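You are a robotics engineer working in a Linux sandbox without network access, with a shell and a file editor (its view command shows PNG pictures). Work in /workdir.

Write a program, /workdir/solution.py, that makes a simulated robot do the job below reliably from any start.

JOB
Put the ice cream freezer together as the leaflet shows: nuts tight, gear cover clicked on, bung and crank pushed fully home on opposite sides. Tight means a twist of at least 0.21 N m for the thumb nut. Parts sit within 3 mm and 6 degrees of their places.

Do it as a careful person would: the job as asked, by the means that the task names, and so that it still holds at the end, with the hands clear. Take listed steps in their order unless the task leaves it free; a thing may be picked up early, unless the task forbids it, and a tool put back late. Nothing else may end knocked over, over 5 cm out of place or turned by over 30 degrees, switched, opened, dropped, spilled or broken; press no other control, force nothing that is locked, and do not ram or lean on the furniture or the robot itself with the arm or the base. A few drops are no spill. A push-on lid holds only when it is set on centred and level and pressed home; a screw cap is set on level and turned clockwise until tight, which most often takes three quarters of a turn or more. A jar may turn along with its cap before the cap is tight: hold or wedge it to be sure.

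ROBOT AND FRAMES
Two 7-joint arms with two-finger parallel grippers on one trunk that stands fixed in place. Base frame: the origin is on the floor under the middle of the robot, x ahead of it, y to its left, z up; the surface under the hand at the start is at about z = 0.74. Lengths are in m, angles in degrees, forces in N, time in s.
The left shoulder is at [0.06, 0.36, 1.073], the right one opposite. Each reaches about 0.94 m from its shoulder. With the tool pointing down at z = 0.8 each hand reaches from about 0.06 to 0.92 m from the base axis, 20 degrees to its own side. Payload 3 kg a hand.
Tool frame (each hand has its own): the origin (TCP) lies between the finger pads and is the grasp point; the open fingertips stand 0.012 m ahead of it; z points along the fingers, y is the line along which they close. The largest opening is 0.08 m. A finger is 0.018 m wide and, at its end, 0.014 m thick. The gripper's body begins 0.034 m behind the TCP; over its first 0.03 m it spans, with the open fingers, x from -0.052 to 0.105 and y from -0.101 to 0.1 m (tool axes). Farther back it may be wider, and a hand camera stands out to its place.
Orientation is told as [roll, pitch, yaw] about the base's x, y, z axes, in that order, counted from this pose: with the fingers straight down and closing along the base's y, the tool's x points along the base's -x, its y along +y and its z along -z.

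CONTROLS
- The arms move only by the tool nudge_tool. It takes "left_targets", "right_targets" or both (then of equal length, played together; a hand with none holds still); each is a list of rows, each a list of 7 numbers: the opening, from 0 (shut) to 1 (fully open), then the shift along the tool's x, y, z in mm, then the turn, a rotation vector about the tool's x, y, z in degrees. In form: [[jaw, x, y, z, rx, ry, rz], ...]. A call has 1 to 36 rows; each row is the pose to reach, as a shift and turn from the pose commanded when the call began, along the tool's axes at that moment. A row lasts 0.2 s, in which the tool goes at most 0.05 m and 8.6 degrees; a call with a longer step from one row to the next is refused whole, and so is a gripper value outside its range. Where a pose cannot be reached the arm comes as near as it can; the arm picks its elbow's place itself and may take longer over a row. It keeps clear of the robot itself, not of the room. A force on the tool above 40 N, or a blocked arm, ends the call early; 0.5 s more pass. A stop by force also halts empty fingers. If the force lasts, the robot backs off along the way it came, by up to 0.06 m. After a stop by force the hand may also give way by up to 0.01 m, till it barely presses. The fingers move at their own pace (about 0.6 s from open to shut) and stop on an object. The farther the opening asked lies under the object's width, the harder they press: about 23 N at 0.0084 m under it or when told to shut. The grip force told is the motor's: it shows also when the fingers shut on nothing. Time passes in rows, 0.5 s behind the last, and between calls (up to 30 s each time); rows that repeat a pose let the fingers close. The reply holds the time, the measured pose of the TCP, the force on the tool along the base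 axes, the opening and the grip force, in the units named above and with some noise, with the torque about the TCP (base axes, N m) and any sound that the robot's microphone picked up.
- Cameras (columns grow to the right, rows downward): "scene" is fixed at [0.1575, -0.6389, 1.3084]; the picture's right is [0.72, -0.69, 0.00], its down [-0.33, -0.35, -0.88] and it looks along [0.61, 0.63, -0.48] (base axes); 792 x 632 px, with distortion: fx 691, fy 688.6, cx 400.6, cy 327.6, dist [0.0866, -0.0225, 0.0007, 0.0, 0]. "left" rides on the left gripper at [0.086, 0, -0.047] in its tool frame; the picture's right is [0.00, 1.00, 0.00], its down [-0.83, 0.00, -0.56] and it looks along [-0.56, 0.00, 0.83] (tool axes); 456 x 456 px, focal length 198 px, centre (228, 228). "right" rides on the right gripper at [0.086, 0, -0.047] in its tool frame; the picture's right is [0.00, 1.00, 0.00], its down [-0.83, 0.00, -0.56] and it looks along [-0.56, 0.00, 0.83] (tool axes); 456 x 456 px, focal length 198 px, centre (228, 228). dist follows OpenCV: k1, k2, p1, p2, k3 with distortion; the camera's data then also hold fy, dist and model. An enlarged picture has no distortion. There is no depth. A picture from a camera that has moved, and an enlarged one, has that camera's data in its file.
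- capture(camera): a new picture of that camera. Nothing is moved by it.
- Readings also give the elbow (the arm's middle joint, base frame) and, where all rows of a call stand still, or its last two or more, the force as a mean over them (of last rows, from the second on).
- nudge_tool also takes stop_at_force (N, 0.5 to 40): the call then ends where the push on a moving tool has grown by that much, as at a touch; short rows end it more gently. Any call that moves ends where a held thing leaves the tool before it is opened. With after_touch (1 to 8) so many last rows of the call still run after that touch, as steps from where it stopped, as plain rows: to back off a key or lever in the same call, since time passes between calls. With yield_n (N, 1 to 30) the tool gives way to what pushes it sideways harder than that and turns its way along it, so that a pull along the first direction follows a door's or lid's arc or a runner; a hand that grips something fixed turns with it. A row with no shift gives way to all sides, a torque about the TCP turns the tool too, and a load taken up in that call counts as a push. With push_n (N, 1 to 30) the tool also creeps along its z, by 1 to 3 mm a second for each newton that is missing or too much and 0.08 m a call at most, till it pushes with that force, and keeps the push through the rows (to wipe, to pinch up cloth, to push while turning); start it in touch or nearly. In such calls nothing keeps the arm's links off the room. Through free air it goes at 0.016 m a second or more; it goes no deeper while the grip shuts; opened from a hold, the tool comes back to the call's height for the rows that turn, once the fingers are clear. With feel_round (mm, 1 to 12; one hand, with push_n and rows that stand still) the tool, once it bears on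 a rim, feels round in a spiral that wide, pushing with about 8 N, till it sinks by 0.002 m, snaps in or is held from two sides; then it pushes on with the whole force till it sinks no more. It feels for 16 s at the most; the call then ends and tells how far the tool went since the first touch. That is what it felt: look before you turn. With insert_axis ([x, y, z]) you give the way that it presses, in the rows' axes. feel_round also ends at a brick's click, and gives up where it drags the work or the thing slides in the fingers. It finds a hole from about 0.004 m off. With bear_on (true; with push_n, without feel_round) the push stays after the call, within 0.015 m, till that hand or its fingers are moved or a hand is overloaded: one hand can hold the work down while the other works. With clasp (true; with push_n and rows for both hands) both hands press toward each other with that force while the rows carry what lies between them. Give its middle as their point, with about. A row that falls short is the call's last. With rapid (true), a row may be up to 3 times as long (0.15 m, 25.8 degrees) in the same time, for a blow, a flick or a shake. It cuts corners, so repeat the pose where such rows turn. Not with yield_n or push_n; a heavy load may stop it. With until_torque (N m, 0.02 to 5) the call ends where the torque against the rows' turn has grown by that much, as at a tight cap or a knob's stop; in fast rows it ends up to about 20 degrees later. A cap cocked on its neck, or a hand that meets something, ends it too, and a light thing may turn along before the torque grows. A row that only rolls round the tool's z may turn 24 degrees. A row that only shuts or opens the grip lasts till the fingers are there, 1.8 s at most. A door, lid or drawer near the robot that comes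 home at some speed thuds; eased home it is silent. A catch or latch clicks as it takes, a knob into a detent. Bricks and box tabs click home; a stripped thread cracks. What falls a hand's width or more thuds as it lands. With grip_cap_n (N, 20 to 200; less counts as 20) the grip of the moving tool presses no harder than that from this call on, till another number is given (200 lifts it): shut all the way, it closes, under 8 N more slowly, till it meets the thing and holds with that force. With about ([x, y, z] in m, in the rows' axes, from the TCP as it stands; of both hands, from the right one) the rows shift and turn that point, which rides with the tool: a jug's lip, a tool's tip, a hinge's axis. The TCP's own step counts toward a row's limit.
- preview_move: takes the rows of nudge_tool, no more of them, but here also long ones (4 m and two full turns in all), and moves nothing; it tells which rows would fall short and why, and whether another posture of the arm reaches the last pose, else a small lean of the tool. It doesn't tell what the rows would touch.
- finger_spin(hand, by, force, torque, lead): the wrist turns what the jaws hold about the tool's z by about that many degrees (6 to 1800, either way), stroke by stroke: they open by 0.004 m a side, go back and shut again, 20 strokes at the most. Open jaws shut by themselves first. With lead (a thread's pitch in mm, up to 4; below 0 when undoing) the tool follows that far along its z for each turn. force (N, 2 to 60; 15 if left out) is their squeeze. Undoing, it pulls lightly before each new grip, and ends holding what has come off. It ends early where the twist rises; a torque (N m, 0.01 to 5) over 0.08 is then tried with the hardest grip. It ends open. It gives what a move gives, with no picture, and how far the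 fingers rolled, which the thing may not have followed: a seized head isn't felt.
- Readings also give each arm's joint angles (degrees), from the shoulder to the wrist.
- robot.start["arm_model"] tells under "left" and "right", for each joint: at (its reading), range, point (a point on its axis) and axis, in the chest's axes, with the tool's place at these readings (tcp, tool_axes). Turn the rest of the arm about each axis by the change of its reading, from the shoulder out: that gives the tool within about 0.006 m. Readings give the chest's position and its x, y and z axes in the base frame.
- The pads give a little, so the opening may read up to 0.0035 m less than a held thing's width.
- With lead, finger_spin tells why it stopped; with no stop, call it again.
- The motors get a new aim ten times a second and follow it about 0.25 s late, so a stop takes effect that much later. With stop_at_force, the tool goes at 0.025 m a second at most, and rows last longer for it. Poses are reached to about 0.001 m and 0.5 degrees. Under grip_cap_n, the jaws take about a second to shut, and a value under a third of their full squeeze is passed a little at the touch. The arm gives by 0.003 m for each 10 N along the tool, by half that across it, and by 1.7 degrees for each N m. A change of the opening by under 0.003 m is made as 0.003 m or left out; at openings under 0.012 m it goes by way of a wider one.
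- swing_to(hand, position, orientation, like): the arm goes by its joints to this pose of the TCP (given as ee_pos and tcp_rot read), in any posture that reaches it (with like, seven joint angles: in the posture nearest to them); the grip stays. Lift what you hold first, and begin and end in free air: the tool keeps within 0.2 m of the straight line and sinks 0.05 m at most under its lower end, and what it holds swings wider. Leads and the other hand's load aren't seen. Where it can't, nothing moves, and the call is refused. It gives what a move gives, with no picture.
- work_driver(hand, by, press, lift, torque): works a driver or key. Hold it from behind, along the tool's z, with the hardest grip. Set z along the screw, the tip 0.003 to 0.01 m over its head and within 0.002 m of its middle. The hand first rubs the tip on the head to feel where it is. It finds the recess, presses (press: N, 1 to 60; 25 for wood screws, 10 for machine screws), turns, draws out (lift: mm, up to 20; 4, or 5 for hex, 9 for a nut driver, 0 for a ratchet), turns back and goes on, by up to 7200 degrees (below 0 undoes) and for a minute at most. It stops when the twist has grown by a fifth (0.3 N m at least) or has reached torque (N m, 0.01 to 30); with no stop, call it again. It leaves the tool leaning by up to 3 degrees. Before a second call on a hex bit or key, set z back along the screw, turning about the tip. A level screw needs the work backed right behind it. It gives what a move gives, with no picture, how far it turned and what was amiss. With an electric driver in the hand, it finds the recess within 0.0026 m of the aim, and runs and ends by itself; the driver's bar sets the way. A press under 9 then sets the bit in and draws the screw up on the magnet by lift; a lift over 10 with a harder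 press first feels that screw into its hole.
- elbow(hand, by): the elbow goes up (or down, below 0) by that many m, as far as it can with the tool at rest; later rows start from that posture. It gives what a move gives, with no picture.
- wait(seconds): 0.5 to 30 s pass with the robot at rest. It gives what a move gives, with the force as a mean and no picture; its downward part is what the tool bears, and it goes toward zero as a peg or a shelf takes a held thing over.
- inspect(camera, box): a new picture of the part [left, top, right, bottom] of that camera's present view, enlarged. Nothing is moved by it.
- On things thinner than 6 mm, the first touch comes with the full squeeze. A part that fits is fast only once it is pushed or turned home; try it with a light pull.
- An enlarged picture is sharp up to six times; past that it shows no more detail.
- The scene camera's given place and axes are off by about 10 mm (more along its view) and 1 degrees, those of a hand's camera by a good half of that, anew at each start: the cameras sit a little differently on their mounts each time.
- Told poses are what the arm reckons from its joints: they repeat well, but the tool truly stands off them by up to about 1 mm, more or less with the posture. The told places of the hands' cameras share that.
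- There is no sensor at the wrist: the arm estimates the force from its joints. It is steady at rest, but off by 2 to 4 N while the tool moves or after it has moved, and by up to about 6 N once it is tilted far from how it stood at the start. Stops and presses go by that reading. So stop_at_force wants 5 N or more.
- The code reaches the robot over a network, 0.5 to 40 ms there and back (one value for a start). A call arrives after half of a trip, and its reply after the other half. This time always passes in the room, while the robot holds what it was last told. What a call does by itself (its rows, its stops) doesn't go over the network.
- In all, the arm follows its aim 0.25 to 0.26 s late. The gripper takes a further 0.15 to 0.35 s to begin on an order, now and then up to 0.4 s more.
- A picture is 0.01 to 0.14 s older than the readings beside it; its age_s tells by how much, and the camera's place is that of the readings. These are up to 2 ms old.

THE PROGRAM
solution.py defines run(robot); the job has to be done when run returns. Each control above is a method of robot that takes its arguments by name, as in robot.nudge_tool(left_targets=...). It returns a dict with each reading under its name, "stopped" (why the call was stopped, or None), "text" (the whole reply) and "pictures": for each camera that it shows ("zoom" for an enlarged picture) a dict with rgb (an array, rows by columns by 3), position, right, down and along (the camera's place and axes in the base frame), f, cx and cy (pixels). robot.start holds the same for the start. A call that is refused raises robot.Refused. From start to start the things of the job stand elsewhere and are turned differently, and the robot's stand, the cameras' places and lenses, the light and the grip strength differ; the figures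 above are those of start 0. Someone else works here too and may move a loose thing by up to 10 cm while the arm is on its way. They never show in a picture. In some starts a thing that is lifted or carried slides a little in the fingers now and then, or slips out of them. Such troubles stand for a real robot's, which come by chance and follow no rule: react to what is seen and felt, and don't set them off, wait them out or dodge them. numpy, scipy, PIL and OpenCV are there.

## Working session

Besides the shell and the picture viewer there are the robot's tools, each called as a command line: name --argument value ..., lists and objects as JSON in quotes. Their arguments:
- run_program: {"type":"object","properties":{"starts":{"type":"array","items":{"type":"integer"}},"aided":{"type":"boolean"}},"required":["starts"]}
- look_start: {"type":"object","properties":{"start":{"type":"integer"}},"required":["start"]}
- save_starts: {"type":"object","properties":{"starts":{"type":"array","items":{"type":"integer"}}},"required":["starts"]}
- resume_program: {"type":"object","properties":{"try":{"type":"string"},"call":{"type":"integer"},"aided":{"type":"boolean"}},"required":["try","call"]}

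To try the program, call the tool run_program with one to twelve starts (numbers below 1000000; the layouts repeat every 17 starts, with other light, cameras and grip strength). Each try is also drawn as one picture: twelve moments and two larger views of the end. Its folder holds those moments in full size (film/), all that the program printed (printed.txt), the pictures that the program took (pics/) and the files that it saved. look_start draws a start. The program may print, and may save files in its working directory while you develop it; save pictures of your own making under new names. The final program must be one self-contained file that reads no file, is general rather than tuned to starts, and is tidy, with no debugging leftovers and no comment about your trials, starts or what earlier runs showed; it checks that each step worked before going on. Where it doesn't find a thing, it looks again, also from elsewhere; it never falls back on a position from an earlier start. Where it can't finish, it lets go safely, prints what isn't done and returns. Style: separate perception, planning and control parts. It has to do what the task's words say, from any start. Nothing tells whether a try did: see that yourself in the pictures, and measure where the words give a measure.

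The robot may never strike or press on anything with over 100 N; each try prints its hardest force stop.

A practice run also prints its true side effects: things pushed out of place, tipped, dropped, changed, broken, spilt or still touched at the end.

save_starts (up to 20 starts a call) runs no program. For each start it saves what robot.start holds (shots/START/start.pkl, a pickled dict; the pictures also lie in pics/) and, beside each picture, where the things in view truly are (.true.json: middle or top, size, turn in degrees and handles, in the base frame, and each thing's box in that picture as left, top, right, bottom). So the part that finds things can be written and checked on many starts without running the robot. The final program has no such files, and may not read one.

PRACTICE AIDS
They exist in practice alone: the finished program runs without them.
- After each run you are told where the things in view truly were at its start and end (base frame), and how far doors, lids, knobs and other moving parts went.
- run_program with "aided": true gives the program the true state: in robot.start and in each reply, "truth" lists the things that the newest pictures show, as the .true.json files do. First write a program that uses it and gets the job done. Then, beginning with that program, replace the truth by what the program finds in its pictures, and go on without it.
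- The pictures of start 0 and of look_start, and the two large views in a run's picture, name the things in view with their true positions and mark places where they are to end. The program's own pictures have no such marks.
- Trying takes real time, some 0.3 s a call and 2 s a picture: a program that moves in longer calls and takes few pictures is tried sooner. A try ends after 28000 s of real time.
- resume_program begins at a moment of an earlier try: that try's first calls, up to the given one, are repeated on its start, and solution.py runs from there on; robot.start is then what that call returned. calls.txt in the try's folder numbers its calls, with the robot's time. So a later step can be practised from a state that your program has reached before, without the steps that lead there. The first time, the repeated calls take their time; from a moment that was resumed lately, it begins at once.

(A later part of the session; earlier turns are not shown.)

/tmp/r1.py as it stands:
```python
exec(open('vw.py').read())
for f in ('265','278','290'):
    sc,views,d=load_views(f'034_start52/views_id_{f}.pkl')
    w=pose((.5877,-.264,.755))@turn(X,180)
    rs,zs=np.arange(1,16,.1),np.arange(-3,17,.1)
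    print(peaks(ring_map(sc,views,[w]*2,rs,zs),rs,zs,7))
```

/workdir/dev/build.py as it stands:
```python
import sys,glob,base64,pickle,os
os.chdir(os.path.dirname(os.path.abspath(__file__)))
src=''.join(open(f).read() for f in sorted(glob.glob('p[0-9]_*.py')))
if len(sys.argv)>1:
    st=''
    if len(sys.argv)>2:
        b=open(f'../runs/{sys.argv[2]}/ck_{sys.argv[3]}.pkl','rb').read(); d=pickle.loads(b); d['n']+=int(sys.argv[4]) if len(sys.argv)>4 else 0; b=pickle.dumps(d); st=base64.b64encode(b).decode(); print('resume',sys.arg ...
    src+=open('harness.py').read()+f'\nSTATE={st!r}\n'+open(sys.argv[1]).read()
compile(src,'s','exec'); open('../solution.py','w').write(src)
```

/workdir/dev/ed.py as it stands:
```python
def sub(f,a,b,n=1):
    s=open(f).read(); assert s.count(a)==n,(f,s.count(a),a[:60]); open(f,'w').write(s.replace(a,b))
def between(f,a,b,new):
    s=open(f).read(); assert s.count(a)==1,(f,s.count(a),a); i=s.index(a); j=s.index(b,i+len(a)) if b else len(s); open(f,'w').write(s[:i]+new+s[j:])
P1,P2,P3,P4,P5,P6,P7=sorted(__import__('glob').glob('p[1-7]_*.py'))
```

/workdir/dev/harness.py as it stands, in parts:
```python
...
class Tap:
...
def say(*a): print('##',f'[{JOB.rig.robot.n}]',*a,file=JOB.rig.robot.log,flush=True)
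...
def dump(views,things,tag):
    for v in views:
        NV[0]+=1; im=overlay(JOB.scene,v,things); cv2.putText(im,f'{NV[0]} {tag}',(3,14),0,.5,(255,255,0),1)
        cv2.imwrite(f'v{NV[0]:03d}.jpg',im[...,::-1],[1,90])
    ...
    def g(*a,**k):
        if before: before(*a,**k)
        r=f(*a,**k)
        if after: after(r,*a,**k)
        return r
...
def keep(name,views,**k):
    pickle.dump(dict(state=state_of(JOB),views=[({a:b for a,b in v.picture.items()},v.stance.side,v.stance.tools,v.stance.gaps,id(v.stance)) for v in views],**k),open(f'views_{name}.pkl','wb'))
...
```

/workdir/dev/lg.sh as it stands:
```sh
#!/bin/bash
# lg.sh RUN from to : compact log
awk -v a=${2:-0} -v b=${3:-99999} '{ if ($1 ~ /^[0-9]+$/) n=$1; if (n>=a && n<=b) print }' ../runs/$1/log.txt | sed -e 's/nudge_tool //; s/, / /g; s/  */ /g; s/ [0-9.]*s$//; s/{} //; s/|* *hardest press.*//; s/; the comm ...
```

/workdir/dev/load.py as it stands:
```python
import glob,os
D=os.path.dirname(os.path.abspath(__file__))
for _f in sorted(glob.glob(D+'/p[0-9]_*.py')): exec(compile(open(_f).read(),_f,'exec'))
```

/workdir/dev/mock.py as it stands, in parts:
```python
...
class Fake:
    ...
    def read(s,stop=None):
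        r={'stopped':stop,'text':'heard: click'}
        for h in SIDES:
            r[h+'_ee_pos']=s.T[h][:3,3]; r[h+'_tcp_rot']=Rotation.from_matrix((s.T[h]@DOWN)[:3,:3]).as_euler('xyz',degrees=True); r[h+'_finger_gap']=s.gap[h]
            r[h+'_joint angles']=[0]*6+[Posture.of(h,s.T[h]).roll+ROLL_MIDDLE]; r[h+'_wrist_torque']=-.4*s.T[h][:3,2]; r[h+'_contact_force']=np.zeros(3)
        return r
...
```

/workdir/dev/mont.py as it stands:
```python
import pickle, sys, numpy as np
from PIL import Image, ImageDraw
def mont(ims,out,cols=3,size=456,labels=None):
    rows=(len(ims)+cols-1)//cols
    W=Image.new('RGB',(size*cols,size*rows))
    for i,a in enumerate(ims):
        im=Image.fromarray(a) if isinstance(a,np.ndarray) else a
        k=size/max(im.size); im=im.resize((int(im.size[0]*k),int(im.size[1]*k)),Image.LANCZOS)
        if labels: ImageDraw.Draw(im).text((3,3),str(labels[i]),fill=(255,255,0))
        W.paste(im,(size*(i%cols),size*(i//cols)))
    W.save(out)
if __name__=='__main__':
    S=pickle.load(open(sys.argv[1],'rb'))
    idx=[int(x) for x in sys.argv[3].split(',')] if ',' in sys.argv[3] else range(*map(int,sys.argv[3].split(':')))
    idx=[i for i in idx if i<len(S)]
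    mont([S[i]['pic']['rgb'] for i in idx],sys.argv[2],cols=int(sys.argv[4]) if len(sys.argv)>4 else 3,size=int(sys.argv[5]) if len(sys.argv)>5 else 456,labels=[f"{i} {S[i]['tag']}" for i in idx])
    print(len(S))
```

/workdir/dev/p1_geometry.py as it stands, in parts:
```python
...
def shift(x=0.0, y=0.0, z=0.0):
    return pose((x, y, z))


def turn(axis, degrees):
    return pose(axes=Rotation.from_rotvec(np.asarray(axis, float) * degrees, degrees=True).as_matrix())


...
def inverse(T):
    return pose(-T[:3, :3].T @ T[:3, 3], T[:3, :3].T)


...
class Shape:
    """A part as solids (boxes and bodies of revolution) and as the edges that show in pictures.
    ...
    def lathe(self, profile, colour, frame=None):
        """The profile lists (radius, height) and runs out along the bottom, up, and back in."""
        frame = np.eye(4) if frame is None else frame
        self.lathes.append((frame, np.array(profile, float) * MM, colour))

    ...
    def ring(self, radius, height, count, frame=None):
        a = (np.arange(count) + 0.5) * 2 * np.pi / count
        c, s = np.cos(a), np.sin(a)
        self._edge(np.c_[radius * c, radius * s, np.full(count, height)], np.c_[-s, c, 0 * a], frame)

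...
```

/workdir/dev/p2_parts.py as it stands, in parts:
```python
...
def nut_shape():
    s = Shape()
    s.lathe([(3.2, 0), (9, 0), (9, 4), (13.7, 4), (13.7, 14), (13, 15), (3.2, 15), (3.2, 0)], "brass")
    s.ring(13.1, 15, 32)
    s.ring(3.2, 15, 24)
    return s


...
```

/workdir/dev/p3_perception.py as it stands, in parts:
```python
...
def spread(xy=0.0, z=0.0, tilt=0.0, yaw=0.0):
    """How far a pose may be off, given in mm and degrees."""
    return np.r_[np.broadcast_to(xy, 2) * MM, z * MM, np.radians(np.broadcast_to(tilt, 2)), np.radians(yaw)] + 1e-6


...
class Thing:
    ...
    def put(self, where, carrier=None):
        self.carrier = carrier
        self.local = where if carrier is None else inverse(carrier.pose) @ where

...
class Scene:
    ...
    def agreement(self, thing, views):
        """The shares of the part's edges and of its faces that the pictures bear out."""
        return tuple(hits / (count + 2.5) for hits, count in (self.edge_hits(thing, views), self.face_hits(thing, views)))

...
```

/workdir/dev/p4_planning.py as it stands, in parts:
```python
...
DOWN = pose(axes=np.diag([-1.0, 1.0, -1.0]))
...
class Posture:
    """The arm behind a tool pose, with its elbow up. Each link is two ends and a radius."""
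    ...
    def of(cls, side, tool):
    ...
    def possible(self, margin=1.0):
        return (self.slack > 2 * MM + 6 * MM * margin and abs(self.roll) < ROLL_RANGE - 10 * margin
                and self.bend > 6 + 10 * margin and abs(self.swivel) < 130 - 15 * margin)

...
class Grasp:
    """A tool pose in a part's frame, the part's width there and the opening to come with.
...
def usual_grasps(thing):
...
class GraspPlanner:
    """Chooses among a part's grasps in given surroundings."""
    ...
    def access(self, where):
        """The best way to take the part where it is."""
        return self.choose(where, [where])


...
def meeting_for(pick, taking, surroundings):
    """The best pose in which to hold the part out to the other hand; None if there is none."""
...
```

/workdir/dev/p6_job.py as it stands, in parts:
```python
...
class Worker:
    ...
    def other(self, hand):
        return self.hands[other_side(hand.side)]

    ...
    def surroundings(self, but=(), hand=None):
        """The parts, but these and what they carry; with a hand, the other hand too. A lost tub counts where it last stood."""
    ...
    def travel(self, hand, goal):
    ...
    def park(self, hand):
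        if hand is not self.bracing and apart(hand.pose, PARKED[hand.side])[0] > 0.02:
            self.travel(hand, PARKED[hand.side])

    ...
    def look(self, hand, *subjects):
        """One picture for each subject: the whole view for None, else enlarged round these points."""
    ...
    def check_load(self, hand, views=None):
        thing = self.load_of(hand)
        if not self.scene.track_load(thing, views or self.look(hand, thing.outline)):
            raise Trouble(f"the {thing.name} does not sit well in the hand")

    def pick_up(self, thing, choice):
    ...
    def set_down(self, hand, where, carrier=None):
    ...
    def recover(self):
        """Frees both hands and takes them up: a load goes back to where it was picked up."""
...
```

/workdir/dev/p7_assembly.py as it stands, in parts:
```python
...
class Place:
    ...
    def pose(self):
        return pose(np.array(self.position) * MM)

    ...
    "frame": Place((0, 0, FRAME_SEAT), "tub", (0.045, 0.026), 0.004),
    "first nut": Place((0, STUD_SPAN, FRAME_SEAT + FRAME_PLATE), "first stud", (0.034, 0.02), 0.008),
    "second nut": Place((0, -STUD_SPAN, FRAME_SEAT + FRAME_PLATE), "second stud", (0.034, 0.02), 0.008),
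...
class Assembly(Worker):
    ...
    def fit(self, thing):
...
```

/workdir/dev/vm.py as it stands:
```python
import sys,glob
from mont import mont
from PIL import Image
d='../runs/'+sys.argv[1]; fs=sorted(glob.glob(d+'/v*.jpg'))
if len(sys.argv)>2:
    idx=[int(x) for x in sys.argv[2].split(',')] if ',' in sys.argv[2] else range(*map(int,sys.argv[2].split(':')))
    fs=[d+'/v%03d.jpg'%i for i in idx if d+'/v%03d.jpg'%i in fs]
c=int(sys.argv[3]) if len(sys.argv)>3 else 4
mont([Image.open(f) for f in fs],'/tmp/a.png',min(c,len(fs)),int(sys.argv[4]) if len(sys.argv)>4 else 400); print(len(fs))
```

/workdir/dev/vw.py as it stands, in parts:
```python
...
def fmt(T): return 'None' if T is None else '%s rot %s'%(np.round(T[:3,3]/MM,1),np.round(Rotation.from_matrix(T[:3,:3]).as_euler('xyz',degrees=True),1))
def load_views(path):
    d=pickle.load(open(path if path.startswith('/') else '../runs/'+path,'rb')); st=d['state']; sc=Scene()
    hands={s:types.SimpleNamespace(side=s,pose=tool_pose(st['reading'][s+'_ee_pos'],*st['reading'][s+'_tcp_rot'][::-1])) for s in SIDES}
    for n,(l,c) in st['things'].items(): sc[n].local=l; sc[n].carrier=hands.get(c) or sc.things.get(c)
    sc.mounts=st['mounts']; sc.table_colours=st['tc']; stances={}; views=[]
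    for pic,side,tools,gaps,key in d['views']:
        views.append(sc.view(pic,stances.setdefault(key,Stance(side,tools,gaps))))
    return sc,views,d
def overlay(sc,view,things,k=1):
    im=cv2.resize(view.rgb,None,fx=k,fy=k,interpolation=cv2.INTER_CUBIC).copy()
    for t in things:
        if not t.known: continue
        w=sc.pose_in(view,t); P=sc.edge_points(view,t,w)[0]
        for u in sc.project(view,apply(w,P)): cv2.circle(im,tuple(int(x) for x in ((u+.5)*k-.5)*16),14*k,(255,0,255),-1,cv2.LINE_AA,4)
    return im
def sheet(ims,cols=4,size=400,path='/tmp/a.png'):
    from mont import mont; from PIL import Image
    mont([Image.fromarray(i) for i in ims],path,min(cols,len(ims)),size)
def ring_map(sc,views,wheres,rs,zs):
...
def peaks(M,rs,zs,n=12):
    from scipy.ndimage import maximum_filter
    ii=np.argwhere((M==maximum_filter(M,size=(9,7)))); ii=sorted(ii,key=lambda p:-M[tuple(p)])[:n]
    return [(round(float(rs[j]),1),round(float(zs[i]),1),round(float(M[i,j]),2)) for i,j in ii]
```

```bash
cd /workdir/dev; sed -i "s#^D=.*#D='/workdir/dev'#" load.py; sed -i "1i import sys; sys.path.insert(0,'/workdir/dev')" vw.py; OMP_NUM_THREADS=1 python3 /tmp/r1.py
```

```text
[(3.9, 0.3, 6.33), (3.4, 1.1, 5.56), (12.9, 5.4, 4.84), (8.0, 6.0, 3.35), (2.1, 3.2, 3.32), (8.8, -0.5, 3.2), (7.5, 6.9, 2.97)]
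[(3.9, 0.1, 7.23), (3.4, 1.0, 5.83), (13.0, 5.2, 5.63), (8.9, -0.7, 3.64), (2.1, 3.1, 3.52), (8.0, 5.9, 3.46), (14.1, 6.8, 3.06)]
[(3.9, 0.4, 5.55), (13.0, 5.4, 4.71), (8.9, -0.4, 3.18), (2.0, 3.3, 3.08), (14.0, 6.9, 2.77), (8.0, 6.2, 2.71), (6.2, 4.0, 2.35)]
```

```bash
cd /workdir/dev; cat > /tmp/r1.py <<'E'
exec(open('vw.py').read())
ims=[]
for f in ('265','278','290'):
    sc,views,d=load_views(f'034_start52/views_id_{f}.pkl')
    s=Shape(); s.lathe([(3.2, 0), (8, 0), (8, 5), (13, 5), (13.7, 6), (13.7, 14), (13, 15), (3.2, 15), (3.2, 0)], "brass")
    s.ring(3.9,0,24); s.ring(12.9,5,32); s.ring(8,0,24); s.ring(8,5,24)
    t=sc['first nut']; t.shape=s
    t.put(pose((.5877,-.264,.755))@turn(X,180))
    sc.fit({t:spread(xy=3,z=1)},views,(2,1,.6),arm_spread=1e-6); print(fmt(t.pose),sc.agreement(t,views))
    rs,zs=np.arange(1,16,.1),np.arange(-3,17,.1)
    print(peaks(ring_map(sc,views,[t.pose]*2,rs,zs),rs,zs,7))
    ims+=[cv2.resize(overlay(sc,v,[t],2)[230:680,230:680],None,fx=1,fy=1) for v in views]
sheet(ims,3,450)
E
OMP_NUM_THREADS=1 python3 /tmp/r1.py
```

```text
[ 587.6 -264.   754.7] rot [180.  -0.   0.] (np.float64(0.8471849865951743), np.float64(0.977145903678692))
[(3.9, -0.2, 6.29), (3.4, 0.7, 5.48), (12.9, 5.0, 4.83), (8.0, 5.6, 3.29), (2.1, 2.8, 3.28), (8.8, -0.9, 3.19), (7.5, 6.4, 2.98)]
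[ 587.6 -264.1  755. ] rot [-180.   -0.   -0.] (np.float64(0.8632707774798928), np.float64(0.9681531609694026))
[(3.9, -0.1, 7.3), (3.4, 0.8, 5.92), (12.9, 5.0, 5.66), (8.8, -0.8, 3.66), (2.1, 2.9, 3.5), (8.1, 5.6, 3.5), (8.2, 0.4, 3.27)]
[ 587.6 -264.4  755. ] rot [-180.    0.    0.] (np.float64(0.8364611260053619), np.float64(0.9720400254497078))
[(3.9, -0.1, 6.06), (3.4, 0.8, 5.48), (13.0, 4.9, 4.98), (8.8, -0.9, 3.32), (2.1, 2.9, 3.15), (14.1, 6.6, 2.91), (8.0, 5.8, 2.89)]
```

View /tmp/a.png

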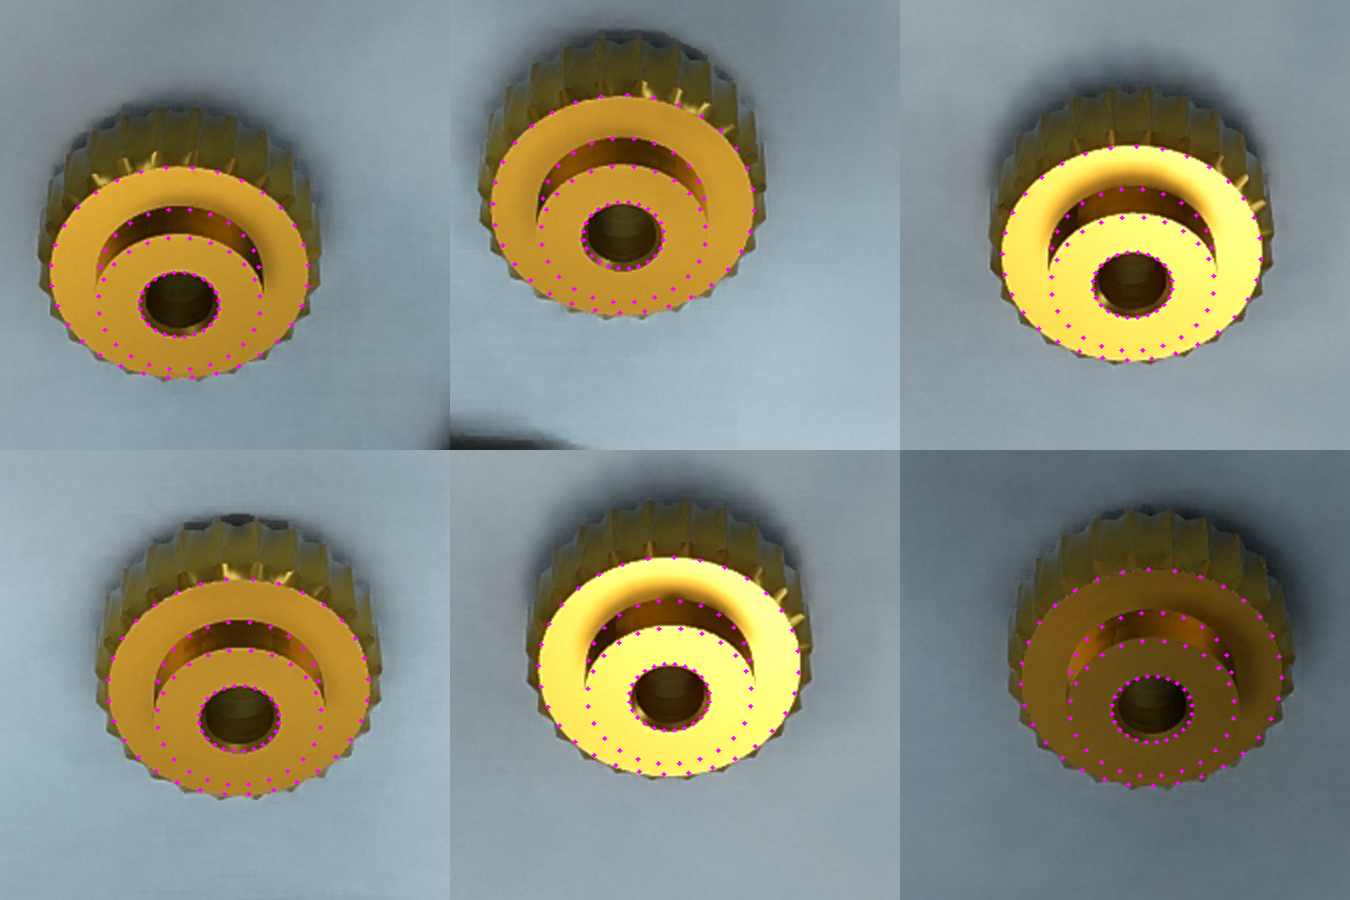

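```bash
cd /workdir/dev; python3 - <<'E'
from ed import *
sub(P2,'''    s.lathe([(3.2, 0), (9, 0), (9, 4), (13.7, 4), (13.7, 14), (13, 15), (3.2, 15), (3.2, 0)], "brass")
    s.ring(13.1, 15, 32)
    s.ring(3.2, 15, 24)
''','''    s.lathe([(3.2, 0), (8.1, 0), (8.1, 5), (12.9, 5), (13.7, 6), (13.7, 14), (13, 15), (3.2, 15), (3.2, 0)], "brass")
    for radius, z, count in ((13.1, 15, 32), (3.2, 15, 24), (12.9, 5, 24), (8.1, 5, 16), (8.1, 0, 16), (3.9, 0, 16)):
        s.ring(radius, z, count)
''')
E
cat > x.py <<'E'
def show_under(j,name):
    th=j.scene[name]; around=j.surroundings([th])
    ch=GraspPlanner([g for g in usual_grasps(th) if not g.makeshift],around).access(th.pose)
    hand=j.pick_up(th,ch); o=j.other(hand); best=None
    for spin in range(0,360,30):
        eye=Grasp(turn(Z,spin)@shift(z=-.09),.04,.04)
        m=meeting_for(ch,eye,around)
        if m is not None: break
    say('meeting',name,hand.side,fmt(m@ch.grasp.tool@DOWN),fmt(m@eye.tool@DOWN))
    j.travel(hand,m@inverse(th.local)); views=j.look(hand,th.outline); j.check_load(hand,views)
    o.opening=.06
    for k,d in enumerate((np.eye(4),turn(Y,25),turn(X,25),turn(X,-25),turn(Y,-25),turn(Z,60))):
        tool=th.pose@eye.tool@shift(z=.09)@d@shift(z=-.09)
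        if not Posture.of(o.side,tool).possible(1): continue
        try: j.travel(o,tool)
        except Trouble: continue
        say('at',fmt(o.pose@DOWN),'asked',fmt(tool@DOWN),o.read('joint angles'),o.read('elbow'),Posture.of(o.side,o.pose))
        views+=j.look(o,th.outline)
        if len(views)>3: break
    keep('under_'+name.replace(' ',''),views,thing=name); dump(views,[th],name)
    j.park(o); j.set_down(hand,*j.picked_from[th])
def experiment(j):
    for name in ('lid','gear','cover','frame'):
        try: show_under(j,name)
        except Trouble: j.recover()
E
python3 build.py x.py 033_start52 bung_20
```

```text
resume 033_start52 call 20
```

resume_program --try "033_start52" --call 20

```text
start 52: the program ran to its end; ended at 282 s after 106 calls; force stops 0; side effects: none; picture: runs/035_start52/film.png
truly, at the start (base frame, m): wooden freezer tub middle [0.806, 0.104, 0.839], turned -84.0 degrees; cream can middle [0.8, 0.302, 0.81], turned -78.0 degrees; dasher middle [0.79, 0.429, 0.841], turned -96.0 degrees; can lid middle [0.666, 0.331, 0.754], turned -91.0 degrees; gear frame middle [0.747, -0.123, 0.755], turned -82.0 degrees; drive gear middle [0.587, 0.436, 0.751], turned -82.0 degrees; freezer crank middle [0.684, -0.297, 0.752], turned -68.0 degrees; wooden bung middle [0.592, 0.221, 0.75], turned -92.0 degrees; gear cover middle [0.838, -0.323, 0.761], turned -13.0 degrees; thumb nut middle [0.595, 0.16, 0.747], turned -4.0 degrees; thumb nut middle [0.584, 0.031, 0.747], turned -2.0 degrees
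truly, at the end (base frame, m): wooden freezer tub middle [0.808, 0.105, 0.84], turned -85.0 degrees; cream can middle [0.8, 0.302, 0.81], turned -78.0 degrees; dasher middle [0.791, 0.428, 0.841], turned -94.0 degrees; can lid middle [0.666, 0.332, 0.754], turned -96.0 degrees; gear frame middle [0.747, -0.122, 0.755], turned -82.0 degrees; drive gear middle [0.587, 0.436, 0.751], turned -81.0 degrees; freezer crank middle [0.684, -0.297, 0.752], turned -68.0 degrees; wooden bung middle [0.592, 0.221, 0.75], turned -92.0 degrees; gear cover middle [0.838, -0.322, 0.761], turned -13.0 degrees; thumb nut middle [0.595, 0.16, 0.747], turned -4.0 degrees; thumb nut middle [0.584, 0.031, 0.747], turned -2.0 degrees; ice cream freezer leaflet middle [1.049, -0.279, 0.873], turned -85.0 degrees
38 ['bung'] the right hand was stopped on its way
66 ['bung'] the right hand was stopped on its way
91 ['bung'] no clear way for the right hand
ALL DONE
```

```bash
cd /workdir/dev; ./lg.sh 035_start52 20 130 250 | sed -e 's/Posture(links.*slack/slack/' | cut -c1-250 | head -130
```

```text
21 right 18 [1.0 -198.1 -479.7 -31.6 8.8 -4.2 -69.8] -> [0.4225 -0.4996 1.1186] [0.1 5.1 25.2] F [0.9 -0.4 0.2] gap 0.0801 0 t 30.3
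22 left 6 [0.6 -124.3 -18.6 99.5 0.6 -2.0 -9.8] -> [0.5174 0.4349 1.0106] [0.1 3.0 -15.3] F [-1.8 0.4 0.4] gap 0.0499 0 t 32.1
23 left 9 [0.6 -179.3 -59.4 160.3 0.5 -3.0 -15.3] {'stop_at_force': 15} -> [0.6656 0.3325 0.8404] [-0.2 0.3 -0.2] F [-0.1 0.6 1.1] gap 0.0499 0 t 42.5
# agree lid [0.96 0.42] [666.5 332.4 740. ] rot [ 0. -0. 0.] v1
25 left 2 [0.6 -1.0 0.1 34.4 -0.2 -0.3 -0.2] -> [0.6662 0.333 0.806] [0.1 -0.1 -0.1] F [-0.5 -0.1 0.2] gap 0.0499 0 t 43.6
26 left 2 [0.6 -0.2 -0.6 27.0 0.1 0.1 -0.1] {'stop_at_force': 10} -> [0.6669 0.3322 0.7792] [0.1 -0.1 0.3] F [-0.4 0.5 0.6] gap 0.0499 0 t 45.2
27 left 1 [0.6 0.5 0.2 8.2 0.1 0.1 0.3] {'stop_at_force': 10} -> [0.6672 0.3321 0.7717] [0.1 -0.1 -0.2] F [-0.3 0.4 0.4] gap 0.0499 0 t 46.1
28 left 2 [0.0 0.0 0.0 0.0 0.0 0.0 0.0] -> [0.6663 0.3325 0.7704] [0.1 -0.1 -0.2] F [-0.2 -1.2 0.0] gap 0.0306 27 t 47.9
29 left 3 [0.0 -0.0 0.0 -10.0 0.0 0.0 0.0] -> [0.6666 0.3319 0.7814] [0.1 -0.1 -0.2] F [-1.4 0.0 -1.2] gap 0.0306 27 t 49.0
30 left 3 [0.0 -0.0 0.0 -20.0 0.0 0.0 0.0] -> [0.6666 0.3324 0.8006] [0.1 -0.1 -0.2] F [-0.5 0.3 -0.9] gap 0.0306 27 t 50.2
# agree lid [0.96 0.18] left [-0.2 0.7 30.1] rot [-180. 0. 179.8] v2
## [31] meeting lid left [630. 280. 940.] rot [126.1 -54.5 149.4] [630. 166.3 981.4] rot [ 53.9 54.5 -30.6]
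32 left 34 [0.0 36.7 -53.3 -139.4 62.4 -108.9 75.9] -> [0.6298 0.2793 0.9406] [126.2 -54.0 149.8] F [-0.8 0.7 -4.8] gap 0.0306 27 t 59.6
# agree lid [0.89 0.72] left [-0.9 -0.1 30.1] rot [179.6 -0.1 179.9] v3
34 right 36 [0.8 -477.7 514.3 54.8 -75.4 18.8 69.6] -> [0.6294 0.1671 1.0244] [54.3 54.0 -30.0] F [2.3 -2.2 1.0] gap 0.0601 0 t 68.4 ('OTHER' [0.63 0.2791 0.9403] [0.6 0.7 -6.1])
35 right 1 [0.8 -12.5 -7.1 4.9 -0.0 -0.0 0.1] -> [0.6298 0.1665 1.0092] [54.4 54.1 -29.9] F [1.1 -0.8 1.9] gap 0.0601 0 t 69.2
36 right 1 [0.8 -21.4 -12.8 9.4 -0.0 -0.1 0.1] {'stop_at_force': 15} -> [0.6296 0.1669 0.983] [54.4 54.0 -30.4] F [1.3 -2.1 0.9] gap 0.0601 0 t 70.8
## [36] at [629.6 166.9 983. ] rot [ 54.4 54. -30.4] asked [629.6 166.8 982.6] rot [ 54.2 54.1 -30.2] [-4.0 51.0 53.8 93.6 60.9 25.0 31.3] [0.3402 -0.3131 1.234] Posture(links=[(array([ 0.62851162 -0.02760254 1.0538278 ]) array([ 0.55651615 -0.009932
38 right 4 [0.8 -38.3 -1.8 8.5 -0.3 25.0 0.2] {'stop_at_force': 15} -> [0.6446 0.1631 0.9563] [86.5 61.0 6.6] F [-0.1 -3.8 3.6] gap 0.0601 0 t 76.2 stopped in row 4 (right hand): FORCE
## [38] TROUBLE the right hand was stopped on its way ['_run_module_as_main' '_run_code' 'show_under' 'travel']
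39 right 7 [0.8 26.8 36.9 13.3 25.0 -20.3 5.0] -> [0.6615 0.1803 0.9969] [29.3 54.5 -30.4] F [1.8 -1.1 -0.1] gap 0.0601 0 t 78.8
## [39] at [661.5 180.3 996.9] rot [ 29.3 54.5 -30.4] asked [661.2 180.6 997.2] rot [ 29.5 54.2 -30.6] [11.8 59.3 36.2 59.4 32.3 63.9 62.3] [0.349 -0.25 1.1772] Posture(links=[(array([0.73699509 0.01855737 1.10172753]) array([ 0.65518732 -0.00562832 
41 right 5 [0.8 38.2 -34.3 16.5 -25.0 -24.8 5.5] -> [0.6087 0.1863 1.0105] [36.4 36.3 -56.0] F [2.2 -2.5 0.8] gap 0.0601 0 t 80.7 ('OTHER' [0.6295 0.2793 0.9404] [0.4 1.3 -6.2])
## [41] at [ 608.7 186.3 1010.5] rot [ 36.4 36.3 -56. ] asked [ 609.4 185.5 1009.9] rot [ 36.2 36.4 -55.9] [17.6 34.8 33.2 98.7 42.3 10.7 67.9] [0.272 -0.2449 1.293] Posture(links=[(array([0.56202009 0.03583616 1.14477814]) array([0.47908368 0.065003
43 right 25 [0.8 -308.7 -219.6 -612.4 58.7 -0.7 -84.4] -> [0.4217 -0.5004 1.1206] [0.3 4.9 25.0] F [0.5 1.6 -0.1] gap 0.0601 0 t 86.3
## [43] set_down lid [666.5 332.4 740. ] rot [ 0. -0. 0.]
44 left 15 [0.0 0.0 0.0 0.0 55.5 95.1 0.0] -> [0.6296 0.2793 0.9408] [0.1 -0.1 -120.3] F [-0.7 0.6 0.4] gap 0.0306 27 t 90.1
45 left 19 [0.0 64.2 4.0 145.6 -0.4 0.5 -120.2] {'stop_at_force': 15} -> [0.6659 0.3324 0.7948] [0.4 -0.3 -0.3] F [-0.7 -0.2 -0.9] gap 0.0306 27 t 97.5
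46 left 2 [0.0 0.5 -0.2 25.2 0.0 0.2 -0.2] {'stop_at_force': 8} -> [0.6656 0.3327 0.7712] [0.3 -0.3 0.2] F [-1.6 0.3 3.1] gap 0.0306 27 t 99.0
47 left 2 [0.6 0.0 0.0 0.0 0.0 0.0 0.0] -> [0.6658 0.3325 0.7698] [0.4 0.1 0.2] F [-0.6 -0.5 0.1] gap 0.0506 0 t 100.3
48 left 2 [0.6 0.0 0.1 -15.0 0.0 0.0 0.0] -> [0.665 0.3327 0.785] [0.4 0.1 0.2] F [0.1 -1.2 -0.4] gap 0.0506 0 t 101.2
49 left 3 [0.6 0.1 0.3 -45.0 0.0 0.0 0.0] -> [0.6646 0.3324 0.8292] [0.4 0.1 0.2] F [-0.9 -0.9 0.0] gap 0.0506 0 t 102.4
# agree lid [0.97 0.33] [666.6 333.8 740. ] rot [ 0. -0. 0.] v8
## [50] grip gear left [587.3 437.6 763. ] rot [-180. -15. -172.3]
51 left 5 [0.5 76.9 105.5 -2.9 1.4 14.9 -7.4] -> [0.5882 0.4371 0.8336] [0.1 14.9 7.6] F [-0.6 -0.9 0.7] gap 0.0365 0 t 104.1
# agree gear [0.87 0.93] [587.1 437.8 740. ] rot [0. 0. 7.9] v9
53 left 2 [0.5 -8.2 0.8 34.7 0.2 0.1 -0.3] -> [0.5874 0.4383 0.7985] [0.0 15.3 8.0] F [-1.7 -0.8 1.2] gap 0.0365 0 t 105.1
54 left 2 [0.5 -6.9 -0.5 26.6 -0.0 -0.3 0.1] {'stop_at_force': 10} -> [0.5874 0.4382 0.7707] [0.2 14.9 8.0] F [-1.2 -0.5 1.3] gap 0.0365 0 t 106.8
55 left 1 [0.5 -1.6 -0.4 7.5 0.2 0.1 0.1] {'stop_at_force': 10} -> [0.5861 0.4374 0.7627] [-0.3 14.7 7.9] F [-1.6 0.0 0.8] gap 0.0365 0 t 107.6
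56 left 2 [0.0 0.0 0.0 0.0 0.0 0.0 0.0] -> [0.5861 0.4375 0.7627] [-0.3 14.7 7.9] F [-1.8 0.0 0.7] gap 0.0187 27 t 108.9
57 left 3 [0.0 2.5 -0.1 -9.7 0.0 0.0 0.0] -> [0.5869 0.4371 0.7733] [-0.2 14.7 7.9] F [-0.8 -0.3 -0.6] gap 0.0187 26 t 110.1
58 left 3 [0.0 5.1 -0.1 -19.3 0.0 0.0 0.0] -> [0.587 0.4377 0.793] [-0.3 14.7 7.9] F [-1.1 -1.5 -2.1] gap 0.0187 27 t 111.2
# agree gear [0.9 0.92] left [-7. 1.3 21.6] rot [-179.4 14.7 -179.6] v10
## [59] meeting gear left [ 630. -200. 940.] rot [-53.9 -54.5 -45.6] [ 615.3 -311.2 926.5] rot [-104.3 61. 159.9]
60 left 36 [0.0 84.8 -634.6 -125.7 34.2 -25.9 84.4] -> [0.6237 -0.1977 0.9383] [-25.5 -36.2 -66.5] F [-0.7 -1.6 -2.9] gap 0.0187 27 t 121.0
61 left 4 [0.0 -3.8 3.7 -0.1 13.8 -23.5 0.0] -> [0.6282 -0.2002 0.9391] [-55.0 -54.1 -45.4] F [-2.3 -2.0 -3.1] gap 0.0187 27 t 122.3
# agree gear [0.94 0.91] left [-6.8 0.4 21.2] rot [-179.9 14.9 -178.8] v11
63 right 28 [0.8 -260.2 91.2 71.1 -93.5 79.5 99.9] -> [0.6125 -0.3099 1.0266] [-103.8 61.7 159.7] F [2.3 -1.6 0.3] gap 0.0601 0 t 129.1
64 right 4 [0.8 -87.5 46.2 -12.0 -0.2 0.3 0.1] {'stop_at_force': 15} -> [0.612 -0.3114 0.9262] [-103.9 61.4 159.2] F [0.4 -3.5 0.7] gap 0.0601 0 t 133.6
## [64] at [ 612. -311.4 926.2] rot [-103.9 61.4 159.2] asked [ 612.8 -310.7 926.9] rot [-104. 61.5 159.2] [-31.7 36.9 14.7 116.4 79.1 93.4 56.7] [0.2871 -0.4759 1.2779] Posture(links=[(array([ 0.58145956 -0.51474614 0.90239599]) array([ 0.53982448 -
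66 right 4 [0.8 -37.5 0.3 9.0 0.2 25.0 -0.1] {'stop_at_force': 15} -> [0.5956 -0.3 0.9094] [-136.1 49.2 120.7] F [1.0 -1.6 -1.2] gap 0.0601 0 t 136.9 stopped in row 4 (right hand): the arm was blocked the right wrist leant on something up to 41 N 
## [66] TROUBLE the right hand was stopped on its way ['_run_module_as_main' '_run_code' 'show_under' 'travel']
67 right 5 [0.8 20.9 46.4 12.2 24.9 -24.0 6.0] -> [0.6471 -0.3059 0.9102] [-129.4 61.5 159.0] F [3.0 -1.6 0.4] gap 0.0601 0 t 138.5
## [67] at [ 647.1 -305.9 910.2] rot [-129.4 61.5 159. ] asked [ 647.6 -305.6 909.9] rot [-129.2 61.6 159.1] [-28.5 60.3 16.5 84.0 65.6 114.0 64.1] [0.3471 -0.4889 1.161] Posture(links=[(array([ 0.69757477 -0.49661136 0.84750648]) array([ 0.65032138 
69 right 7 [0.8 -0.2 -68.7 32.6 -50.2 -0.0 -0.1] -> [0.5803 -0.3003 0.9448] [-78.8 61.6 158.9] F [-0.7 -3.1 -2.0] gap 0.0601 0 t 140.5
## [69] at [ 580.3 -300.3 944.8] rot [-78.8 61.6 158.9] asked [ 579.9 -299.8 945.3] rot [-79.2 61.6 159. ] [-29.8 15.5 16.7 140.0 101.9 74.0 51.4] [0.2111 -0.4191 1.356] Posture(links=[(array([ 0.47420354 -0.47701119 0.96392319]) array([ 0.44738164 -
71 right 26 [0.8 105.6 -56.0 -11.1 124.3 -76.8 -64.8] -> [0.5806 -0.3001 1.0647] [-26.7 40.7 0.4] F [0.5 1.0 -1.3] gap 0.0601 0 t 146.9
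72 right 21 [0.8 0.3 -0.1 0.2 64.3 -43.2 -143.3] -> [0.5794 -0.2996 1.0652] [-4.2 8.4 172.1] F [-0.4 0.6 0.1] gap 0.0601 0 t 151.6
73 right 31 [0.8 -120.9 214.4 -89.2 -18.8 4.1 146.4] -> [0.4198 -0.4998 1.1204] [0.1 5.2 24.6] F [-0.3 0.9 -0.2] gap 0.0601 0 t 158.3
## [73] set_down gear [587.1 437.8 740. ] rot [0. 0. 7.9]
74 left 35 [0.0 309.7 -65.7 -555.8 -63.6 33.3 -82.5] -> [0.5862 0.4377 0.9077] [0.3 15.1 9.1] F [-1.4 -0.8 0.1] gap 0.0187 27 t 166.5
75 left 5 [0.0 -31.2 -1.1 116.3 0.1 -0.2 -0.0] {'stop_at_force': 15} -> [0.5859 0.437 0.7867] [0.0 14.5 9.1] F [-1.3 -0.6 -0.4] gap 0.0187 27 t 171.8
76 left 2 [0.0 -6.4 0.1 24.1 -0.2 0.4 -0.0] {'stop_at_force': 8} -> [0.5864 0.4363 0.7628] [0.1 15.0 9.0] F [-0.6 -1.1 1.0] gap 0.0187 27 t 173.4
77 left 2 [0.5 0.0 0.0 0.0 0.0 0.0 0.0] -> [0.5863 0.4363 0.7616] [0.1 15.0 9.1] F [-1.8 -2.3 0.8] gap 0.0387 0 t 174.7
78 left 2 [0.5 3.9 0.0 -14.5 0.0 0.0 0.0] -> [0.5866 0.4366 0.777] [0.1 15.0 9.1] F [-2.1 -0.9 -0.5] gap 0.0387 0 t 175.7
79 left 3 [0.5 11.6 0.1 -43.5 0.0 0.0 0.0] -> [0.5863 0.4367 0.8223] [0.1 14.9 9.0] F [-1.6 0.3 0.5] gap 0.0387 0 t 176.8
# agree gear [0.91 0.93] [587.5 437.8 740. ] rot [0. 0. 8.9] v16
## [80] grip cover right [ 838.6 -321. 782. ] rot [-180. 12. -180.]
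81 left 13 [0.5 225.7 89.0 -247.8 -5.8 -9.6 33.5] -> [0.4213 0.4994 1.1203] [0.1 5.3 -24.6] F [-0.7 -0.9 0.4] gap 0.0387 0 t 180.2
82 right 8 [0.6 -198.8 -5.6 94.5 -0.2 -7.1 10.3] -> [0.5939 -0.4263 1.0084] [0.0 -2.1 14.4] F [0.4 0.8 0.7] gap 0.046 0 t 183.2
83 right 11 [0.6 -257.3 41.2 165.9 1.8 -9.8 14.3] {'stop_at_force': 15} -> [0.8385 -0.3196 0.8523] [-0.3 -11.9 0.0] F [-0.5 0.7 -0.8] gap 0.046 0 t 196.9
# agree cover [0.89 0.82] [ 839.3 -321.7 740. ] rot [-0. 0. 0.] v17
85 right 2 [0.6 6.5 -1.9 34.7 -0.3 -0.1 0.0] -> [0.8396 -0.3218 0.8171] [0.4 -12.1 0.4] F [1.1 2.1 1.7] gap 0.046 0 t 197.9
86 right 2 [0.6 6.0 -0.1 26.4 0.5 0.1 0.4] {'stop_at_force': 10} -> [0.8392 -0.321 0.7898] [-0.3 -11.9 -0.1] F [0.2 1.1 0.6] gap 0.046 0 t 199.5
87 right 1 [0.6 1.5 -0.7 7.7 -0.3 -0.1 -0.1] {'stop_at_force': 10} -> [0.8394 -0.3226 0.7819] [0.4 -12.1 -0.2] F [0.2 1.2 -0.5] gap 0.046 0 t 200.4
88 right 2 [0.0 0.0 0.0 0.0 0.0 0.0 0.0] -> [0.8393 -0.3227 0.7816] [0.3 -12.1 -0.2] F [0.4 1.1 -0.5] gap 0.0224 27 t 201.7
89 right 3 [0.0 -2.1 0.1 -9.8 0.0 0.0 0.0] -> [0.8394 -0.3231 0.7924] [0.4 -12.1 -0.2] F [1.4 0.7 -1.9] gap 0.0224 28 t 202.9
90 right 3 [0.0 -4.2 0.1 -19.6 0.0 0.0 0.0] -> [0.8402 -0.3223 0.8121] [0.4 -12.1 -0.2] F [0.5 0.4 -1.5] gap 0.0224 27 t 204.0
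# agree cover [0.82 0.78] right [ 8.5 0.7 40.5] rot [180. -12.2 180. ] v18
## [91] meeting cover right [630. 280. 940.] rot [ 0. 70. -90.] [630. 410.7 921.6] rot [-180. -82. 90.]
## [91] TROUBLE no clear way for the right hand ['_run_module_as_main' '_run_code' 'show_under' 'travel']
## [91] checkpoint recover_91
92 wait right 0 {'seconds': 1} -> [0.8402 -0.3223 0.8119] [0.4 -12.1 -0.2] F [0.5 0.5 -1.2] gap 0.0224 27 t 210.9
93 left 2 [0.6 0.0 0.0 0.0 0.0 0.0 0.0] -> [0.4217 0.4992 1.1201] [0.0 5.3 -25.1] F [-1.8 -0.4 0.6] gap 0.0508 0 t 212.1
## [93] set_down cover [ 839.3 -321.7 740. ] rot [-0. 0. 0.]
94 right 1 [0.0 2.3 -0.0 5.2 0.3 -0.1 -0.2] {'stop_at_force': 15} -> [0.838 -0.3224 0.8063] [-0.1 -12.4 -0.1] F [0.6 0.3 1.0] gap 0.0224 27 t 212.8
95 right 2 [0.0 4.5 0.1 25.0 -0.1 0.2 -0.1] {'stop_at_force': 8} -> [0.839 -0.3219 0.7813] [0.0 -12.4 -0.1] F [-0.3 1.1 1.9] gap 0.0224 27 t 214.4
96 right 2 [0.5 0.0 0.0 0.0 0.0 0.0 0.0] -> [0.8391 -0.3218 0.7813] [-0.3 -11.9 0.0] F [-0.9 0.8 1.3] gap 0.0425 0 t 215.7
97 right 2 [0.5 -3.1 -0.1 -14.7 0.0 0.0 0.0] -> [0.8391 -0.3221 0.796] [-0.3 -11.9 0.0] F [-0.2 0.0 -0.5] gap 0.0425 0 t 216.7
98 right 3 [0.5 -9.3 -0.2 -44.0 0.0 0.0 0.0] -> [0.8395 -0.3227 0.8415] [-0.3 -12.0 0.0] F [1.5 0.8 0.0] gap 0.0425 0 t 217.9
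# agree cover [0.87 0.79] [ 839. -320.8 740. ] rot [0. 0. 0.] v19
## [99] grip frame right [ 749.4 -134.8 760. ] rot [180. 0. -82.2]
100 right 13 [0.5 90.5 187.9 -8.5 -10.5 8.7 -97.5] -> [0.7481 -0.135 0.8298] [0.0 0.1 98.1] F [0.2 -0.3 -1.2] gap 0.0396 0 t 221.2
# agree frame [0.84 0.92] [742.3 -88.8 740. ] rot [ -0. 0. -82.2] v20
102 right 2 [0.5 0.4 -0.5 34.8 -0.0 -0.1 0.3] -> [0.7491 -0.1346 0.7954] [0.0 -0.1 97.9] F [1.0 1.2 1.7] gap 0.0396 0 t 222.3
103 right 2 [0.5 0.8 0.5 27.4 0.0 0.1 0.1] {'stop_at_force': 10} -> [0.7492 -0.1358 0.7679] [0.0 -0.1 97.4] F [-0.3 2.3 1.1] gap 0.0396 0 t 223.9
104 right 1 [0.5 -0.4 0.5 7.9 -0.0 0.1 -0.4] {'stop_at_force': 10} -> [0.7482 -0.135 0.7599] [0.0 -0.1 97.8] F [0.5 1.7 1.5] gap 0.0396 0 t 224.8
105 right 2 [0.0 0.0 0.0 0.0 0.0 0.0 0.0] -> [0.7483 -0.1355 0.76] [0.0 0.0 97.8] F [1.2 0.0 0.4] gap 0.0218 27 t 226.1
106 right 3 [0.0 0.0 0.0 -10.0 0.0 0.0 0.0] -> [0.7485 -0.1352 0.7705] [0.0 0.1 97.8] F [0.0 1.2 -3.9] gap 0.0218 27 t 227.3
107 right 3 [0.0 0.0 0.0 -20.0 0.0 0.0 0.0] -> [0.7481 -0.1355 0.7903] [0.0 0.1 97.9] F [0.4 0.4 -4.2] gap 0.0218 27 t 228.4
# agree frame [0.91 0.83] right [-46.4 0.2 20.8] rot [-179.9 0.4 0.2] v21
## [108] meeting frame right [630. 280. 940.] rot [ -0. -70. 90.] [630. 399.4 946.5] rot [180. -70. 90.]
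109 right 33 [0.0 -427.1 59.6 -200.7 4.8 -70.4 6.7] -> [0.6308 0.2795 0.9919] [-0.2 -70.7 90.2] F [0.9 -1.5 -1.8] gap 0.0218 27 t 237.6
110 right 3 [0.0 48.4 0.5 17.2 -0.2 0.3 -0.1] {'stop_at_force': 15} -> [0.6304 0.2799 0.9407] [-0.9 -70.3 90.9] F [1.6 -1.5 -3.0] gap 0.0218 27 t 240.2
# agree frame [0.86 0.58] right [-45.7 0.4 20.5] rot [-179.9 0.5 -0. ] v22
112 left 12 [0.8 -166.6 -1.6 103.0 26.1 -74.2 39.7] -> [0.5631 0.4314 1.0024] [1.5 -72.9 -70.4] F [-0.2 0.0 -2.4] gap 0.0598 0 t 243.4
113 left 6 [0.8 38.6 50.5 68.6 21.5 -37.0 -0.7] {'stop_at_force': 15} -> [0.6303 0.3998 0.9458] [178.3 -69.9 91.5] F [-1.0 1.6 -4.4] gap 0.0598 0 t 247.7
## [113] at [630.3 399.8 945.8] rot [178.3 -69.9 91.5] asked [630.1 399. 945.7] rot [178.9 -69.8 90.9] [99.7 -88.4 -110.9 101.1 24.0 79.2 -117.7] [0.1893 0.6591 1.0521] Posture(links=[(array([0.63135245 0.59420112 0.87469375]) array([0.58013938 0.619
115 left 4 [0.8 -37.6 -0.4 9.4 -0.3 25.0 -0.3] -> [0.629 0.4039 0.9845] [-2.6 -85.2 -87.2] F [1.1 -1.1 -2.4] gap 0.0598 0 t 249.3
## [115] at [629. 403.9 984.5] rot [ -2.6 -85.2 -87.2] asked [629.5 403.9 984.3] rot [ 2.4 -85.1 -92.2] [97.7 -68.5 -108.2 108.1 19.3 70.4 -112.5] [0.1781 0.65 1.1651] Posture(links=[(array([0.62831286 0.61017437 1.00180348]) array([0.57233347 0.6043
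117 left 5 [0.8 34.6 39.0 16.3 24.7 -24.4 5.8] {'stop_at_force': 15} -> [0.6679 0.3913 0.9486] [154.1 -70.0 91.3] F [-3.0 0.6 -3.9] gap 0.0598 0 t 255.2
## [117] at [667.9 391.3 948.6] rot [154.1 -70. 91.3] asked [667.9 390.7 948.5] rot [154.4 -69.9 90.7] [127.7 -91.2 -114.3 59.4 22.2 115.4 -114.8] [0.3118 0.564 1.0321] Posture(links=[(array([0.7543249 0.56828502 0.88491296]) array([0.69695706 0.6138
119 left 20 [0.8 -200.2 -242.0 63.3 -75.7 92.9 -70.3] -> [0.4196 0.5006 1.1201] [-0.1 4.9 -25.0] F [0.4 -0.7 0.3] gap 0.0598 0 t 261.2
## [119] set_down frame [742.3 -88.8 740. ] rot [ -0. 0. -82.2]
120 right 28 [0.0 96.9 -115.2 -405.6 -4.8 69.8 -6.2] -> [0.7479 -0.1351 0.9853] [0.1 -0.3 97.2] F [-0.3 0.5 -3.1] gap 0.0218 27 t 268.2
121 right 8 [0.0 0.3 -1.5 200.2 -0.0 -0.2 -0.5] {'stop_at_force': 15} -> [0.7488 -0.1335 0.7849] [0.0 -0.6 98.3] F [0.3 1.0 -3.0] gap 0.0218 27 t 276.7
122 right 2 [0.0 1.0 -0.0 25.3 -0.1 0.1 0.6] {'stop_at_force': 8} -> [0.749 -0.134 0.7606] [0.2 -1.3 97.6] F [1.8 -0.1 1.8] gap 0.0218 27 t 278.2
123 right 2 [0.5 0.0 0.0 0.0 0.0 0.0 0.0] -> [0.749 -0.1338 0.7596] [0.4 -0.6 97.6] F [1.2 1.6 1.8] gap 0.0418 0 t 279.6
124 right 2 [0.5 -0.2 0.1 -15.0 0.0 0.0 0.0] -> [0.7481 -0.1335 0.7749] [0.4 -0.6 97.6] F [0.3 0.1 -0.6] gap 0.0418 0 t 280.5
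125 right 3 [0.5 -0.5 0.3 -45.0 0.0 0.0 0.0] -> [0.7483 -0.1338 0.8201] [0.4 -0.6 97.5] F [1.4 0.3 0.0] gap 0.0418 0 t 281.6
# agree frame [0.83 0.91] [742.2 -87.8 740. ] rot [ -0. 0. -82.3] v27
## [126] real s 264
```

View /workdir/runs/035_start52/film.png

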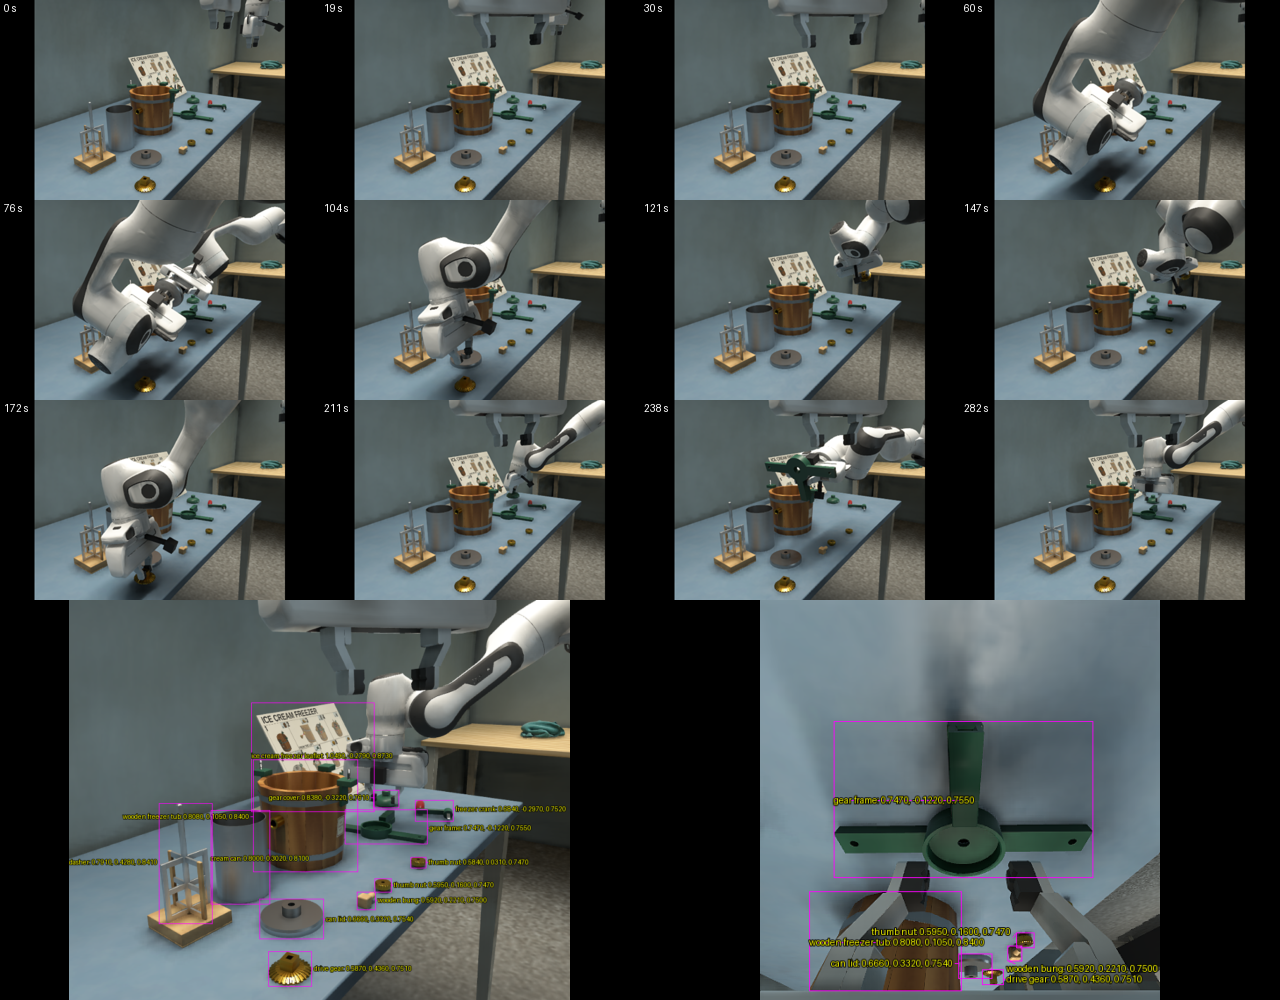

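```bash
cd /workdir/dev; python3 vm.py 035_start52 5,6,7,13,14,15,24,25,26 3 456
```

```text
9
```

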